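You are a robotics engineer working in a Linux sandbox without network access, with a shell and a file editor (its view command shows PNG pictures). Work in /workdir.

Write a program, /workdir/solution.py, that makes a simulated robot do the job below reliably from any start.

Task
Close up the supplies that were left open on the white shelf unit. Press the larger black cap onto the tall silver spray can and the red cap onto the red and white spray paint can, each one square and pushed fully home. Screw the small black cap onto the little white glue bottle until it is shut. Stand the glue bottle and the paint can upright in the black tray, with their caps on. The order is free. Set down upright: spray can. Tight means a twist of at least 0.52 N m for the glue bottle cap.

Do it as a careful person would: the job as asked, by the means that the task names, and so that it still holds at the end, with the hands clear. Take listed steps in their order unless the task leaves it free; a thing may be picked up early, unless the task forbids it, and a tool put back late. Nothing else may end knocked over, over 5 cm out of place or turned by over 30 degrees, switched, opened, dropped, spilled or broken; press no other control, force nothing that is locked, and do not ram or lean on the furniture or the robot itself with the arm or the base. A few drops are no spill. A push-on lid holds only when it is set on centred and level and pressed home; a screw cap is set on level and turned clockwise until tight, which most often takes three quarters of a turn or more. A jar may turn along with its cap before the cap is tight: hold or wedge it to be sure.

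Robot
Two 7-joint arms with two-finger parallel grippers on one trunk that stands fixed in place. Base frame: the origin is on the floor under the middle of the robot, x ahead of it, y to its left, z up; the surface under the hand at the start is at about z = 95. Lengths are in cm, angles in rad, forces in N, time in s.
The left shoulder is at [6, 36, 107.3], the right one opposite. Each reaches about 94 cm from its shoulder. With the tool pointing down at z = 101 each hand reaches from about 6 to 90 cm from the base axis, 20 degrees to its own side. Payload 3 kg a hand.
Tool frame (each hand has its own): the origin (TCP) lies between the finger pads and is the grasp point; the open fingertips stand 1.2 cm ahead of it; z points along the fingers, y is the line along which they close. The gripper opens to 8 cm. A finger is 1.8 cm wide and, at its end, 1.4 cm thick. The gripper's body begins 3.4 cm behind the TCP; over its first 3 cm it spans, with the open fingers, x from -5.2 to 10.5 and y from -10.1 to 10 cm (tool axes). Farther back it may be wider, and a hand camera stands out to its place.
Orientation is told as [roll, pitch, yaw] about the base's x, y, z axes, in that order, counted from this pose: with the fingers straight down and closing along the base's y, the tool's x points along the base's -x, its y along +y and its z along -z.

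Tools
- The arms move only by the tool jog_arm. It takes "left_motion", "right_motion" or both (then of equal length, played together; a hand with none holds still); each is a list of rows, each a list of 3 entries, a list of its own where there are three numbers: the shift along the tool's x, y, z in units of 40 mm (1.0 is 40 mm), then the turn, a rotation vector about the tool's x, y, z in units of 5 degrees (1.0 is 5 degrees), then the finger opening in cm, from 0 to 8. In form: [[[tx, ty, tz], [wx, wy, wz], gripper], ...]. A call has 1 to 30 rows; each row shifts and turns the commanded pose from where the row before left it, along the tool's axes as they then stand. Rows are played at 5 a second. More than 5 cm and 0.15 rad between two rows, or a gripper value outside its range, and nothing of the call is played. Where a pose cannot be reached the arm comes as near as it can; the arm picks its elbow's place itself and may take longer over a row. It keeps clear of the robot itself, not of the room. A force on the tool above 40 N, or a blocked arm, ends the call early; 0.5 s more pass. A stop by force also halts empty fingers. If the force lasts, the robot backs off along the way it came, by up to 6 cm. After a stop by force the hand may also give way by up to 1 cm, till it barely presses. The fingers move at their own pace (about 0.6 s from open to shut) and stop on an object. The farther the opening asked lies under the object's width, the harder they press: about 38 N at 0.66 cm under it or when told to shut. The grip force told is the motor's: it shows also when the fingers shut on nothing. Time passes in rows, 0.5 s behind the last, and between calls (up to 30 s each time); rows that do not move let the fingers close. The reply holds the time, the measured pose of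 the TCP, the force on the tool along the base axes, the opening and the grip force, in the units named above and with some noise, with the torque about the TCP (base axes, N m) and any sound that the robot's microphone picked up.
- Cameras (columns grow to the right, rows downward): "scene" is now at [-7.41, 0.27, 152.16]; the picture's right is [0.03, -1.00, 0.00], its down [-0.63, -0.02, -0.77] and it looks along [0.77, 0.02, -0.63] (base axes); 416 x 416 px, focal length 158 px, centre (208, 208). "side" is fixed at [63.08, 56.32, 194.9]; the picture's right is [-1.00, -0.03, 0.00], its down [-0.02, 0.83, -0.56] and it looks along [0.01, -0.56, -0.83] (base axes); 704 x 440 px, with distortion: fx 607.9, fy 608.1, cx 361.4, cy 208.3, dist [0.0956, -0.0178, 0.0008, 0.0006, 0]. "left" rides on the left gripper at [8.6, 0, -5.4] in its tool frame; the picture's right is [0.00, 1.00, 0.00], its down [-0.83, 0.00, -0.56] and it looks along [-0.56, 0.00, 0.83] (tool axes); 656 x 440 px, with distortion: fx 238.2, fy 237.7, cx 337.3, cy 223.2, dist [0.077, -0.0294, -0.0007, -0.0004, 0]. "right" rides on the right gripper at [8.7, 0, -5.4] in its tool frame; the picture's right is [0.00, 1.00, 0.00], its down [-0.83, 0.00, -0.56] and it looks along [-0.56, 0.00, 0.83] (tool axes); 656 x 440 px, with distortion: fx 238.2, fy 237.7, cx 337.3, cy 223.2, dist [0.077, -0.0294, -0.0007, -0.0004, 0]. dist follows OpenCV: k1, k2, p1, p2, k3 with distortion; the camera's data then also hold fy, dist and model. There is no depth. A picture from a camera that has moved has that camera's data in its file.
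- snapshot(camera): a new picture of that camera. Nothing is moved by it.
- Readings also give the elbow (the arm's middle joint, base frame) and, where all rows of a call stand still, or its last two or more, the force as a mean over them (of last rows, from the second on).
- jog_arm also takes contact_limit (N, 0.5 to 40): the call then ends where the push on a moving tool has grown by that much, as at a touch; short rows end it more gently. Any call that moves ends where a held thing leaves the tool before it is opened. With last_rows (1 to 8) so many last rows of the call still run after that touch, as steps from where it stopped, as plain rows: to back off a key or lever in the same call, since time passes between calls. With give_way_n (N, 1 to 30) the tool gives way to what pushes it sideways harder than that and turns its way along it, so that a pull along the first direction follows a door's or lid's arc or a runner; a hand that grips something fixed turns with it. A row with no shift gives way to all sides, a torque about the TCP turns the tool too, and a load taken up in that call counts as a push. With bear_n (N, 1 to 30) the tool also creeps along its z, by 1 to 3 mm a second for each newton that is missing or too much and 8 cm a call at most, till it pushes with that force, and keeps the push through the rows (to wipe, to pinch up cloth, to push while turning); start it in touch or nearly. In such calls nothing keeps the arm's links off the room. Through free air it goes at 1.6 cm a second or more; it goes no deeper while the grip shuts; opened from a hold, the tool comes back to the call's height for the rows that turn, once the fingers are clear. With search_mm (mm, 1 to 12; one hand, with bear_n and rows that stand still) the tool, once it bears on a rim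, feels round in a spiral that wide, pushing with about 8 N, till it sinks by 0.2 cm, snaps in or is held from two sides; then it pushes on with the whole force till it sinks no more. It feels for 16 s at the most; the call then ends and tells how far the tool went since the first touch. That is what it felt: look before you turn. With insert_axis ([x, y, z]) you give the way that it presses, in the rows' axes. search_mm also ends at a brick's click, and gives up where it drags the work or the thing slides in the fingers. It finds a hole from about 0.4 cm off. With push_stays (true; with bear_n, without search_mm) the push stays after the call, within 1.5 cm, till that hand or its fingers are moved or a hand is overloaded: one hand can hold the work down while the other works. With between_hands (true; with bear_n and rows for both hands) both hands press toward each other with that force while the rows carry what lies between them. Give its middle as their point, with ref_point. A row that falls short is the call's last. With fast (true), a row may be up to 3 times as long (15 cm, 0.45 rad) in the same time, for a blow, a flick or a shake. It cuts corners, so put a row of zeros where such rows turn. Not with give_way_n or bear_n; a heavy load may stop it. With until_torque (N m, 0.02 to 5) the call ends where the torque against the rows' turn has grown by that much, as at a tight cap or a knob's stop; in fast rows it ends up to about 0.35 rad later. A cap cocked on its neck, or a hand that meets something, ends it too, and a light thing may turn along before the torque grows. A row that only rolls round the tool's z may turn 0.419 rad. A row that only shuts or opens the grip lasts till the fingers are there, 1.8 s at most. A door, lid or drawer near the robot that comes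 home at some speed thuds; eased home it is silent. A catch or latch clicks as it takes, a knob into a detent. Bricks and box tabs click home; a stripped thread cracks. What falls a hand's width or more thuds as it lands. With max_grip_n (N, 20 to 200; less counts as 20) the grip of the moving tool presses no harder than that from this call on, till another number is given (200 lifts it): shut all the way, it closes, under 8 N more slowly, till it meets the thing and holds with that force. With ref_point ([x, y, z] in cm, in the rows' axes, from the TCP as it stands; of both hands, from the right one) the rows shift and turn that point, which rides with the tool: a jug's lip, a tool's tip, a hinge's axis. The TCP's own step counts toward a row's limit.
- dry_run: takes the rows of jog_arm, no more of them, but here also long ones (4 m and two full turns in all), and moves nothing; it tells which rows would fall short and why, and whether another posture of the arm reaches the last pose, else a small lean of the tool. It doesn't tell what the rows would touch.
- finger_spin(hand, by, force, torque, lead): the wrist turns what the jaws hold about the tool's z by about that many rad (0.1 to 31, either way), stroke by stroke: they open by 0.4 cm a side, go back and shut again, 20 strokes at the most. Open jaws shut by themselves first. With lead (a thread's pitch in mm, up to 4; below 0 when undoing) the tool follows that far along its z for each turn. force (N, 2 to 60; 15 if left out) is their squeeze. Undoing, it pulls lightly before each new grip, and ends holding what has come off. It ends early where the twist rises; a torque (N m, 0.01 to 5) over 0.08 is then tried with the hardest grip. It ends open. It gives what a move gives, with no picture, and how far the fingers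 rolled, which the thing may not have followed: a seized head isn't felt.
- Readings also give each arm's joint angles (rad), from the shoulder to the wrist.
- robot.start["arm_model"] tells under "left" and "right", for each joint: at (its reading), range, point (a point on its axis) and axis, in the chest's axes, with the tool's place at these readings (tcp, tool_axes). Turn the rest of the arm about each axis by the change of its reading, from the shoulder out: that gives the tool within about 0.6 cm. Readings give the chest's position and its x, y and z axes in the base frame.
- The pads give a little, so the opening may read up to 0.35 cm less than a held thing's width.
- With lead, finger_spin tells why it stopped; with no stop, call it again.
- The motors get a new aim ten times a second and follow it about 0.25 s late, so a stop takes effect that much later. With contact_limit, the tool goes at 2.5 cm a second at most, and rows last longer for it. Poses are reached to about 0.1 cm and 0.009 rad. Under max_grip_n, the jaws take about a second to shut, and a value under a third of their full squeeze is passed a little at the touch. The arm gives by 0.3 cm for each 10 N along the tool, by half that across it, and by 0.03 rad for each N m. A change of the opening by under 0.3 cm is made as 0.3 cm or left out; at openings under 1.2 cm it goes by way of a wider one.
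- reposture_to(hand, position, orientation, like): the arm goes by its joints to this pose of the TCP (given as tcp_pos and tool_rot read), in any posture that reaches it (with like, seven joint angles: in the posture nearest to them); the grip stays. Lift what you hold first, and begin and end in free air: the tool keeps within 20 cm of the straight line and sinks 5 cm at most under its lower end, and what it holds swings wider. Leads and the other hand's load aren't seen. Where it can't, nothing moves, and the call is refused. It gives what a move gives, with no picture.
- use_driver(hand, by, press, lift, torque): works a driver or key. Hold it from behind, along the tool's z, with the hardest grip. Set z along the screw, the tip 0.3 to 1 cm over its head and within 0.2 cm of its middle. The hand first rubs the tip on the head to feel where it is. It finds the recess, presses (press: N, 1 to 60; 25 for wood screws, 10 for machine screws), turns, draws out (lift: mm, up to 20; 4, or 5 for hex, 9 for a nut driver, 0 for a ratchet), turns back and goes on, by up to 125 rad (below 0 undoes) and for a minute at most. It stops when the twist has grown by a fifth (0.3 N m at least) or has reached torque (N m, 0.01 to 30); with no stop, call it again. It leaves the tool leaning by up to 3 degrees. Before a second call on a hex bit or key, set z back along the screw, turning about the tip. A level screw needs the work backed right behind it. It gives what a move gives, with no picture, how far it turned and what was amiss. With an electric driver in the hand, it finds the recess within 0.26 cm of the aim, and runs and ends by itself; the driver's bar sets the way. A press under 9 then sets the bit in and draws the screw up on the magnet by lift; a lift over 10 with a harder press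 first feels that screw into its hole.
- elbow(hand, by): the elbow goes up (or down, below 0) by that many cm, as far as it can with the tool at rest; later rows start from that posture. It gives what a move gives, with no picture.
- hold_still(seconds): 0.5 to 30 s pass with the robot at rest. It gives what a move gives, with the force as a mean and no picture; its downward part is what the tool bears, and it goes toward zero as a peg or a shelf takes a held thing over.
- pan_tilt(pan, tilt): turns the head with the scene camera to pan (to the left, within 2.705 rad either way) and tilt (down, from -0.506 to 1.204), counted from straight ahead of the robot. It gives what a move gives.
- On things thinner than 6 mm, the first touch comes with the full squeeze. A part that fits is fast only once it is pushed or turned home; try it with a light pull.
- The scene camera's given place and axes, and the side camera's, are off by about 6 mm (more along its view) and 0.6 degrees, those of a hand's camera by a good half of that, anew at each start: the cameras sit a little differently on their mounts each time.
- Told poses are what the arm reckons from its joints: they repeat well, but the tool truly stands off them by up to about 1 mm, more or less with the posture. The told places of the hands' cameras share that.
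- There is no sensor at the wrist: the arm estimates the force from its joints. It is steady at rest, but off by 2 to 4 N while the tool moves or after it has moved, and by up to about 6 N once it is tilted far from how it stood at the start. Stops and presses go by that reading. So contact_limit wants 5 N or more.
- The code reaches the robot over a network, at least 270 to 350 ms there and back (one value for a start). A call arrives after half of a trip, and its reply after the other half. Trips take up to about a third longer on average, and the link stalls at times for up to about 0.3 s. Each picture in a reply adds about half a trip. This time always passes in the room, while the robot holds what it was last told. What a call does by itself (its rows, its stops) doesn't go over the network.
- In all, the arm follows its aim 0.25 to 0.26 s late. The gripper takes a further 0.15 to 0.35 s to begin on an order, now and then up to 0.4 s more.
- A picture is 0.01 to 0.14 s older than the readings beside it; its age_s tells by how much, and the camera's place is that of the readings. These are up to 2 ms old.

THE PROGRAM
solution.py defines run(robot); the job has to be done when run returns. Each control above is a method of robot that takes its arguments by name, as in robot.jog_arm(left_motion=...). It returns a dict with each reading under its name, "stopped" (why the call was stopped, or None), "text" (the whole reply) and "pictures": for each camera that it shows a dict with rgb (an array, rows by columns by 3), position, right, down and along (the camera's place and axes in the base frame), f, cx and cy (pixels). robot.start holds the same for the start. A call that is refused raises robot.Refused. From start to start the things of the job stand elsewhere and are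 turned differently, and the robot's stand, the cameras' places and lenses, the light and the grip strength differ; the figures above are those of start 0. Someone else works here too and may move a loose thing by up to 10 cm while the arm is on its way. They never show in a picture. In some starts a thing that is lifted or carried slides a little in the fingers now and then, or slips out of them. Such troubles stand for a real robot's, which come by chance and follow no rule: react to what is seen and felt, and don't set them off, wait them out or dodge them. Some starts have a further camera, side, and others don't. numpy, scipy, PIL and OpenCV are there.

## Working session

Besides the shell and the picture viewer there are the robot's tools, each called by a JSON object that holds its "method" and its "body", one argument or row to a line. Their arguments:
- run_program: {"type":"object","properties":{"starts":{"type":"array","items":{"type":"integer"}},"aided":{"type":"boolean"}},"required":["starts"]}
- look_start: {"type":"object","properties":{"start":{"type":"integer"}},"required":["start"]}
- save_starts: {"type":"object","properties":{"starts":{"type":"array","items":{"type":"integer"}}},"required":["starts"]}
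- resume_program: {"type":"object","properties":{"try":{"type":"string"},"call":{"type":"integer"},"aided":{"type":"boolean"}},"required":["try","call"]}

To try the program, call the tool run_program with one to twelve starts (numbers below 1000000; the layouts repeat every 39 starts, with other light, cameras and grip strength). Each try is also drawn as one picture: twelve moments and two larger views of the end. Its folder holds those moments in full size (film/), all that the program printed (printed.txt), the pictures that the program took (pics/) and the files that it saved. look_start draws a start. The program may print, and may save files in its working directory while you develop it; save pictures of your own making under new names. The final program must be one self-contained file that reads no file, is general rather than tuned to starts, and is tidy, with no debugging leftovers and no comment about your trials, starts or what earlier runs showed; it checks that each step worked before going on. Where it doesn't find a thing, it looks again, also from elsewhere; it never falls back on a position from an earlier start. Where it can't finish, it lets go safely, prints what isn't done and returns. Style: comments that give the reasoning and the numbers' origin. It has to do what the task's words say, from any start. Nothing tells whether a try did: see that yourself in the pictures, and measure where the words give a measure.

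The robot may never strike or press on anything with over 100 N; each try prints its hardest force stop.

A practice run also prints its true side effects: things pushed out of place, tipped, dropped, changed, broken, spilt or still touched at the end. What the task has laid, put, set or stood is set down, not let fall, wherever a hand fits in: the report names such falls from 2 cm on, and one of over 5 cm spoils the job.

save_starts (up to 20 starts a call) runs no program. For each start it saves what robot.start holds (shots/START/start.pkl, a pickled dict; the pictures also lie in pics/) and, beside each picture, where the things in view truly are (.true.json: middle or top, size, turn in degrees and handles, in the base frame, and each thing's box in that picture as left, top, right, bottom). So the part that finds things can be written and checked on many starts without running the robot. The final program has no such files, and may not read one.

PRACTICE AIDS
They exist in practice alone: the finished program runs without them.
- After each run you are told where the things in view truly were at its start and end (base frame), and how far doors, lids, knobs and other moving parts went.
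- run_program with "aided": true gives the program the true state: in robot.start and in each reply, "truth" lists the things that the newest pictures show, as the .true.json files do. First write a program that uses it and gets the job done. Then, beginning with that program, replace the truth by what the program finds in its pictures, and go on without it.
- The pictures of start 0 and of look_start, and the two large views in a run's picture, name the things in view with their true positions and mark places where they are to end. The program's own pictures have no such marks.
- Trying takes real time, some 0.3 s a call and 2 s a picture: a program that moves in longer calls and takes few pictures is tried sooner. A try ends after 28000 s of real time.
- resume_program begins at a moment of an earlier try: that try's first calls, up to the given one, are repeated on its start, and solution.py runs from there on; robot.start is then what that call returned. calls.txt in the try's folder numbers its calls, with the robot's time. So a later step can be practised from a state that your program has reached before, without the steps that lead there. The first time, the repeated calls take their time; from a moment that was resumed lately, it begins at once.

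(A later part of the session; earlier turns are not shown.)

```bash
cd /workdir && cut -c1-240 runs/021_start7/log.txt | sed -n 25,90p;  cut -c1-240 runs/021_start10/log.txt | sed -n 25,120p
```

```text
#24 rep r t57.3 p[45.2, -2.05, 134.0] F[1.1, -0.3, 0.4] Tz0.08,0.1 w8.01,0.1
#25 snap right
#26 rep r t61.9 p[29.98, -48.01, 137.96] F[0.4, 0.0, -0.8] Tz-0.01,0.12 w8.01,0.1
#27 snap scene
   red cap [42.4, -4.2] m0.82 s11.0 err[-0.3, 0.3, -0.2]mm tilt0.0/0 (old)
   black cap [57.3, 10.7] m0.75 s12.0 err[1.1, -0.5, 0.0]mm tilt0.0/0 (old)
   paint can [71.3, -23.8] m0.58 s11.5 err[-0.5, -2.0, 0.5]mm tilt0.0/0
   tray [90.4, 0.1] m0.80 s9.9 err[2.1, -1.4, 0.0]mm tilt0.0/0
   silver can [62.6, 17.8] m0.68 s10.7 err[2.2, 0.8, 0.5]mm tilt0.0/0
   glue bottle [59.7, -28.1] m0.51 s11.4 err[-0.4, -1.1, 0.6]mm tilt0.0/0
   glue cap [49.4, -16.9] m0.74 s12.0 err[-0.1, -0.2, 0.1]mm tilt0.0/0 (old)
FAULT invert:black cap
== take black cap right lean30 cost3.5 to[44.0, 9.2, 95.0]
#28 jog r t94.1 p[30.02, -48.0, 137.96] F[0.8, -0.0, -0.8] Tz-0.02,0.14 w7.21,0.1
#29 rep r t100.5 p[57.8, -27.93, 123.95] F[0.1, 0.7, -0.3] Tz-0.08,0.11 w7.21,0.1
#30 rep r t102.6 p[54.42, 7.78, 104.54] F[0.7, -2.1, -1.5] Tz-0.02,0.11 w7.21,0.1
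#31 snap right
   FIT confirm black cap m0.69 s1.00 moved[-3.3, -0.5, 0.0] err[-2.1, -1.0, 0.0]mm tilt0.0/0
#32 jog r t107.9 p[56.86, 10.54, 98.16] F[1.5, -1.0, -0.7] Tz0.13,0.09 w7.21,0.0
#33 jog r t110.4 p[56.86, 10.53, 98.14] F[1.6, -1.0, -0.6] Tz0.15,0.09 w5.12,19.0
#34 jog r t112.3 p[56.85, 10.52, 101.76] F[1.6, -0.2, -1.8] Tz-0.08,0.09 w5.08,17.8 <black cap in hand [0.16, 0.02, 1.02]t0>
== set_down right
!! SURPRISE false set_down
== set_down right
#35 rep r t114.3 p[56.71, -3.65, 101.64] F[1.5, 0.4, -0.9] Tz-0.05,0.06 w5.08,18.2
#36 snap right <black cap in hand [1.7, -1.12, 3.56]t10>
== lower right
#37 jog r t115.7 p[56.72, -3.66, 101.53] F[1.6, -1.0, -0.6] Tz-0.02,0.06 w3.13,0.1 STOP stopped in row 1 (right hand): the held thing left the tool; the commanded pose is now the measured one <black cap in hand [2.38, -1.51, 3.62]t0>
!! SURPRISE stopped in row 1 (right hand): the held thing left the tool; the commanded pose is now the measured one
#38 jog r t116.7 p[56.69, -3.68, 101.63] F[1.9, 0.2, -0.7] Tz0.0,0.06 w0.05,0.1
Traceback (most recent call last):
  File "solution.py", line 1840, in run
    try: _run(robot)
         ~~~~^^^^^^^
  File "solution.py", line 1761, in run
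    job.work()
    ~~~~~~~~^^
  File "solution.py", line 1740, in work
    if not self.advance():
           ~~~~~~~~~~~~^^
  File "solution.py", line 1868, in _advance
    with contextlib.suppress(Surprise): _tumble(self,n,np.radians(168) if n=='glue cap' else np.pi,[125,120,130,215,210,220])
                                        ~~~~~~~^^^^^^^^^^^^^^^^^^^^^^^^^^^^^^^^^^^^^^^^^^^^^^^^^^^^^^^^^^^^^^^^^^^^^^^^^^^^^^
  File "solution.py", line 1853, in _tumble
    w=self.world; t=w.things[n]
                    ~~~~~~~~^^^
KeyError: 'black cap'

real 245s cpu 46s
#24 rep r t54.5 p[45.23, -3.11, 133.97] F[-0.3, -1.0, 0.1] Tz0.23,-0.02 w8.0,0.1
#25 snap right
#26 rep r t58.9 p[29.99, -48.01, 138.0] F[1.6, -0.9, -0.5] Tz0.27,0.17 w8.0,0.1
#27 snap scene
   red cap [35.9, 2.3] m0.84 s11.2 err[-0.5, 0.5, -0.2]mm tilt0.0/0 (old)
   black cap [50.8, 17.2] m0.75 s12.0 err[0.7, -0.4, 0.0]mm tilt0.0/0 (old)
   paint can [58.0, -9.8] m0.55 s12.0 err[-0.3, -0.4, 0.5]mm tilt0.0/0
   tray [79.8, 5.7] m0.78 s11.0 err[1.5, -1.3, 0.0]mm tilt0.0/0
   silver can [59.5, 21.8] m0.72 s9.2 err[1.5, 0.2, 0.5]mm tilt0.0/0
   glue bottle [59.8, -29.0] m0.50 s11.3 err[-1.2, -1.4, 0.6]mm tilt0.0/0
   glue cap [42.9, -10.4] m0.78 s11.0 err[-0.2, -0.2, 0.1]mm tilt0.0/0 (old)
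FAULT invert:glue cap
== take glue cap left lean30 cost5.2 to[39.8, -9.2, 95.0]
#28 jog l t91.2 p[29.98, 48.01, 138.0] F[-0.3, 0.1, -0.8] Tz0.16,0.28 w5.4,0.0
#29 rep l t96.0 p[36.38, 42.17, 134.98] F[-0.9, 0.9, 0.4] Tz0.01,0.26 w5.4,0.0
#30 rep l t98.0 p[52.82, 21.68, 120.93] F[-0.1, 2.3, -1.1] Tz0.03,0.14 w5.4,0.1
#31 rep l t100.1 p[39.42, -8.46, 102.93] F[-1.4, -1.4, 0.8] Tz0.23,0.02 w5.4,0.0
#32 snap left
   FIT confirm glue cap m0.71 s1.00 moved[1.5, -0.3, 0.0] err[1.3, -0.4, 0.1]mm tilt0.0/0
#33 jog l t104.6 p[42.75, -10.25, 96.55] F[-3.1, 1.8, 2.4] Tz0.31,0.04 w5.4,0.1
#34 jog l t107.0 p[42.82, -10.35, 96.56] F[-2.4, 0.8, 5.6] Tz0.17,0.03 w3.67,42.4
#35 jog l t108.8 p[42.85, -10.31, 99.87] F[-0.6, -0.1, -0.4] Tz-0.1,0.05 w3.67,42.7 <glue cap in hand [0.28, 0.08, 0.73]t0>
== set_down left
!! SURPRISE false set_down
== set_down left
#36 rep l t111.3 p[42.84, -10.26, 105.91] F[-1.3, 0.9, -2.3] Tz0.11,0.0 w3.67,42.6
#37 rep l t113.8 p[59.55, 10.54, 132.66] F[-1.7, 0.7, 2.0] Tz0.04,0.14 w3.67,43.2
#38 rep l t116.3 p[73.47, 37.45, 124.04] F[-2.4, 0.7, 2.0] Tz0.08,0.0 w3.67,43.1
#39 rep l t118.0 p[73.55, 37.42, 100.08] F[0.3, 3.0, 1.2] Tz-0.05,0.07 w3.67,42.8
#40 snap left
== lower left
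#41 jog l t120.2 p[73.46, 37.47, 97.97] F[0.0, 2.6, 2.1] Tz-0.11,0.07 w3.67,43.0
#42 jog l t121.3 p[73.47, 37.5, 97.95] F[-1.6, 2.7, 1.3] Tz-0.02,0.08 w3.67,43.2
#43 jog l t123.0 p[73.46, 37.51, 97.56] F[-0.5, 2.5, 0.7] Tz-0.07,0.09 w3.67,42.5
#44 jog l t124.4 p[73.52, 37.49, 97.32] F[-0.9, 1.3, 1.5] Tz0.04,0.12 w3.67,42.9
#45 jog l t125.9 p[73.53, 37.52, 97.06] F[1.0, 1.5, 1.6] Tz0.09,0.11 w3.67,43.1
#46 jog l t127.3 p[73.51, 37.53, 96.83] F[-1.6, 0.7, 2.1] Tz0.05,0.11 w3.67,43.0
#47 jog l t128.8 p[73.51, 37.49, 96.6] F[-0.5, 0.3, 2.6] Tz0.09,0.11 w3.67,42.9
#48 jog l t130.3 p[73.51, 37.49, 96.58] F[-1.8, 1.0, 7.5] Tz0.13,0.1 w3.67,43.3
== let_go left
#49 jog l t131.3 p[73.51, 37.48, 96.58] F[-0.6, 0.7, 3.6] Tz0.14,0.1 w3.67,42.5
#50 jog l t133.2 p[73.49, 37.5, 96.58] F[0.0, 2.1, 3.5] Tz0.08,0.11 w5.38,0.2
#51 jog l t135.4 p[69.81, 37.43, 103.0] F[0.6, -1.0, -1.0] Tz0.08,0.18 w5.38,0.0
#52 snap left
   FIT confirm glue cap m0.76 s1.00 moved[0.6, 0.2, 0.0] err[1.0, 0.0, 0.1]mm tilt0.0/0
FAULT impossible glue cap 2.9321531433504737
FAULT done
== find_missing
#53 rep l t137.8 p[69.75, 37.38, 112.96] F[-1.4, 0.6, -0.5] Tz-0.05,0.2 w5.38,0.1
#54 snap left
#55 rep l t142.3 p[67.52, 34.25, 126.4] F[-1.0, 1.1, 2.8] Tz0.02,0.14 w5.38,0.0
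#56 rep l t145.4 p[44.25, -6.6, 134.0] F[-3.1, 2.7, 0.3] Tz0.05,0.03 w5.38,0.1
#57 snap left
#58 rep l t149.1 p[51.09, -5.7, 131.67] F[-1.3, 0.9, -0.1] Tz0.08,0.07 w5.38,0.1
#59 rep l t151.5 p[57.2, -3.73, 130.72] F[-0.5, -0.6, -1.0] Tz0.11,0.26 w5.38,0.1
#60 rep l t154.0 p[62.15, -0.9, 131.42] F[-2.1, -1.6, 0.5] Tz0.1,0.06 w5.38,0.0
#61 rep l t156.4 p[65.73, 2.57, 133.95] F[-0.9, -0.9, -1.7] Tz0.08,0.14 w5.38,0.0
#62 snap left
#63 rep l t160.9 p[52.68, -4.95, 129.28] F[-2.9, 0.2, -1.6] Tz0.11,0.24 w5.38,0.1
#64 rep l t163.1 p[41.76, 0.16, 134.01] F[-1.9, -0.2, -1.0] Tz0.16,0.21 w5.38,0.0
#65 snap left
#66 rep l t168.7 p[58.35, 12.88, 134.0] F[-1.4, 1.6, 0.1] Tz0.02,0.14 w5.38,0.1
#67 snap left
#68 rep l t172.9 p[29.96, 48.0, 137.99] F[1.0, 0.7, -0.5] Tz0.09,0.17 w5.38,0.0
#69 rep r t176.2 p[55.93, -24.53, 133.93] F[-0.3, -1.5, 0.1] Tz0.06,0.13 w8.0,0.0
#70 snap right
#71 rep r t182.0 p[57.76, -1.31, 133.97] F[2.4, -3.1, 0.2] Tz0.44,0.1 w8.0,0.1
#72 snap right
#73 rep r t185.2 p[48.76, -23.72, 134.01] F[2.0, -0.5, 1.1] Tz0.28,0.11 w8.0,0.1
#74 snap right
#75 rep r t190.8 p[48.91, -19.47, 135.46] F[1.0, -2.9, -0.2] Tz0.23,0.14 w8.0,0.1
#76 rep r t193.3 p[48.4, -14.26, 135.86] F[0.6, -2.2, -0.1] Tz0.19,0.04 w8.0,0.0
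#77 rep r t195.7 p[47.14, -8.55, 135.39] F[0.1, -2.4, -0.3] Tz0.13,0.05 w8.0,0.1
#78 rep r t198.2 p[45.24, -3.07, 134.04] F[0.5, -1.1, 0.8] Tz0.15,0.02 w8.0,0.1
#79 snap right
#80 rep r t202.8 p[29.95, -48.05, 138.02] F[1.4, -1.2, -0.1] Tz0.16,0.04 w8.0,0.0
#81 snap scene
   FIT right_way_up glue cap m0.62 s5.36 moved[-0.0, -0.0, 0.0] err[1.1, -0.3, 0.1]mm tilt0.0/0 (old)
   FIT right_way_up glue cap m0.76 s5.36 moved[-0.1, -0.0, 0.0] err[1.0, -0.3, 0.1]mm tilt180.0/0 (old)
real 402s cpu 77s
```

```bash
cd /workdir && grep -v "^#.* jog\|^#.* rep\|snap left$\|snap right$" runs/021_start3/log.txt | cut -c1-220 | sed -n 28,150p | uniq | awk '!/set_down/' | head -90
```

```text
== lower left
== let_go left
   FIT confirm red cap m0.76 s1.00 moved[0.3, 2.7, 0.0] err[1.0, 1.0, -0.2]mm tilt180.0/180 (old)
   FIT right_way_up red cap m0.76 s1.00 moved[0.0, -0.0, 0.0] err[1.0, 1.0, -0.2]mm tilt180.0/180 (old)
   FIT right_way_up red cap m0.68 s1.00 moved[0.0, -3.9, 0.0] err[1.1, -2.9, -0.2]mm tilt0.0/180 (old)
== take red cap left lean-140 cost3.7 to[67.4, 32.5, 95.0]
   FIT confirm red cap m0.75 s1.00 moved[0.0, 0.0, 0.0] err[1.1, 1.0, -0.2]mm tilt180.0/180 (old)
   FIT right_way_up red cap m0.75 s1.00 moved[0.0, 0.0, 0.0] err[1.1, 1.0, -0.2]mm tilt180.0/180 (old)
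   FIT right_way_up red cap m0.68 s1.00 moved[-0.1, -3.9, 0.0] err[1.0, -2.9, -0.2]mm tilt0.0/180 (old)
== lower left
== let_go left
   FIT confirm red cap m0.75 s1.00 moved[0.2, 0.8, 0.0] err[0.9, 0.1, -0.2]mm tiltnan/180
   FIT right_way_up red cap m0.75 s1.00 moved[0.0, -0.0, 0.0] err[0.9, 0.1, -0.2]mm tiltnan/180
   FIT right_way_up red cap m0.64 s1.00 moved[-0.1, -3.8, 0.0] err[0.8, -3.7, -0.2]mm tilt0.0/180
== take red cap left lean-140 cost3.7 to[67.4, 32.5, 95.0]
   FIT confirm red cap m0.76 s1.00 moved[-0.0, 0.3, 0.0] err[0.9, 0.4, -0.2]mm tiltnan/180
   FIT right_way_up red cap m0.76 s1.00 moved[-0.0, 0.0, 0.0] err[0.9, 0.4, -0.2]mm tiltnan/180
   FIT right_way_up red cap m0.68 s1.00 moved[0.0, -3.8, 0.0] err[0.9, -3.4, -0.2]mm tilt0.0/180
== lower left
== let_go left
   FIT confirm red cap m0.76 s1.00 moved[0.4, 0.5, 0.0] err[1.1, 0.7, -0.2]mm tiltnan/180
   FIT right_way_up red cap m0.76 s1.00 moved[0.0, -0.0, 0.0] err[1.1, 0.7, -0.2]mm tiltnan/180
   FIT right_way_up red cap m0.66 s1.00 moved[-0.1, -3.9, 0.0] err[1.0, -3.1, -0.2]mm tilt0.0/180
== take red cap left lean-140 cost3.7 to[67.4, 32.5, 95.0]
   FIT confirm red cap m0.77 s1.00 moved[-0.0, 0.4, 0.0] err[1.0, 1.1, -0.2]mm tiltnan/180
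   FIT right_way_up red cap m0.77 s1.00 moved[0.0, -0.0, 0.0] err[1.0, 1.1, -0.2]mm tiltnan/180
   FIT right_way_up red cap m0.68 s1.00 moved[-0.0, -3.9, 0.0] err[1.0, -2.8, -0.2]mm tilt0.0/180
== lower left
== let_go left
   FIT confirm red cap m0.77 s1.00 moved[0.3, -0.3, 0.0] err[1.0, 0.9, -0.2]mm tiltnan/180 (old)
   FIT right_way_up red cap m0.76 s1.00 moved[-0.0, -0.0, 0.0] err[1.0, 0.9, -0.2]mm tiltnan/180 (old)
   FIT right_way_up red cap m0.67 s1.00 moved[-0.1, -3.9, 0.0] err[0.9, -3.0, -0.2]mm tilt0.0/180 (old)
== take red cap left lean-140 cost3.7 to[67.4, 32.5, 95.0]
   FIT confirm red cap m0.74 s1.00 moved[0.0, -0.0, 0.0] err[1.0, 0.9, -0.2]mm tiltnan/180 (old)
   FIT right_way_up red cap m0.75 s1.00 moved[0.0, -0.0, 0.0] err[1.0, 0.9, -0.2]mm tiltnan/180 (old)
   FIT right_way_up red cap m0.66 s1.00 moved[-0.0, -3.8, 0.0] err[0.9, -2.9, -0.2]mm tilt0.0/180 (old)
== lower left
== let_go left
   FIT confirm red cap m0.76 s1.00 moved[0.3, 0.8, 0.0] err[1.1, 1.0, -0.2]mm tilt180.0/180
   FIT right_way_up red cap m0.76 s1.00 moved[0.0, 0.0, 0.0] err[1.1, 1.0, -0.2]mm tilt180.0/180
   FIT right_way_up red cap m0.68 s1.00 moved[0.2, -3.8, 0.0] err[1.2, -2.8, -0.2]mm tilt0.0/180
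== take red cap left lean-140 cost3.7 to[67.4, 32.5, 95.0]
   FIT confirm red cap m0.75 s1.00 moved[-0.0, 0.1, 0.0] err[1.0, 1.1, -0.2]mm tilt180.0/180
   FIT right_way_up red cap m0.75 s1.00 moved[0.0, 0.0, 0.0] err[1.0, 1.1, -0.2]mm tilt180.0/180
   FIT right_way_up red cap m0.69 s1.00 moved[0.3, -3.8, 0.0] err[1.3, -2.6, -0.2]mm tilt0.0/180
== lower left
== let_go left
   FIT confirm red cap m0.77 s1.00 moved[0.1, -0.0, 0.0] err[0.8, 1.2, -0.2]mm tilt180.0/180
   FIT right_way_up red cap m0.77 s1.00 moved[0.0, 0.0, 0.0] err[0.8, 1.3, -0.2]mm tilt180.0/180
   FIT right_way_up red cap m0.68 s1.00 moved[-0.0, -3.8, 0.0] err[0.8, -2.6, -0.2]mm tilt0.0/180
== take red cap left lean-140 cost3.7 to[67.4, 32.5, 95.0]
   FIT confirm red cap m0.77 s1.00 moved[0.0, 0.1, 0.0] err[0.9, 1.4, -0.2]mm tilt180.0/180
   FIT right_way_up red cap m0.77 s1.00 moved[0.0, 0.0, 0.0] err[0.9, 1.4, -0.2]mm tilt180.0/180
   FIT right_way_up red cap m0.70 s1.00 moved[0.0, -3.9, 0.0] err[0.9, -2.5, -0.2]mm tilt0.0/180
== lower left
== let_go left
   FIT confirm red cap m0.76 s1.00 moved[0.8, -0.1, 0.0] err[0.6, 1.2, -0.2]mm tilt180.0/180
   FIT right_way_up red cap m0.76 s1.00 moved[-0.0, 0.0, 0.0] err[0.6, 1.2, -0.2]mm tilt180.0/180
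   FIT right_way_up red cap m0.67 s1.00 moved[-0.0, -3.9, 0.0] err[0.6, -2.7, -0.2]mm tilt0.0/180
== take red cap left lean-140 cost3.7 to[67.4, 32.5, 95.0]
   FIT confirm red cap m0.76 s1.00 moved[0.1, 0.0, 0.0] err[0.6, 1.2, -0.2]mm tilt180.0/180
   FIT right_way_up red cap m0.76 s1.00 moved[-0.0, -0.0, 0.0] err[0.6, 1.2, -0.2]mm tilt180.0/180
   FIT right_way_up red cap m0.68 s1.00 moved[-0.0, -3.9, 0.0] err[0.6, -2.7, -0.2]mm tilt0.0/180
== lower left
!! SURPRISE stopped in row 2 (left hand): the force on the tool changed by as much as was asked; the commanded pose now lies on the row's line, as far along as the tool got
```

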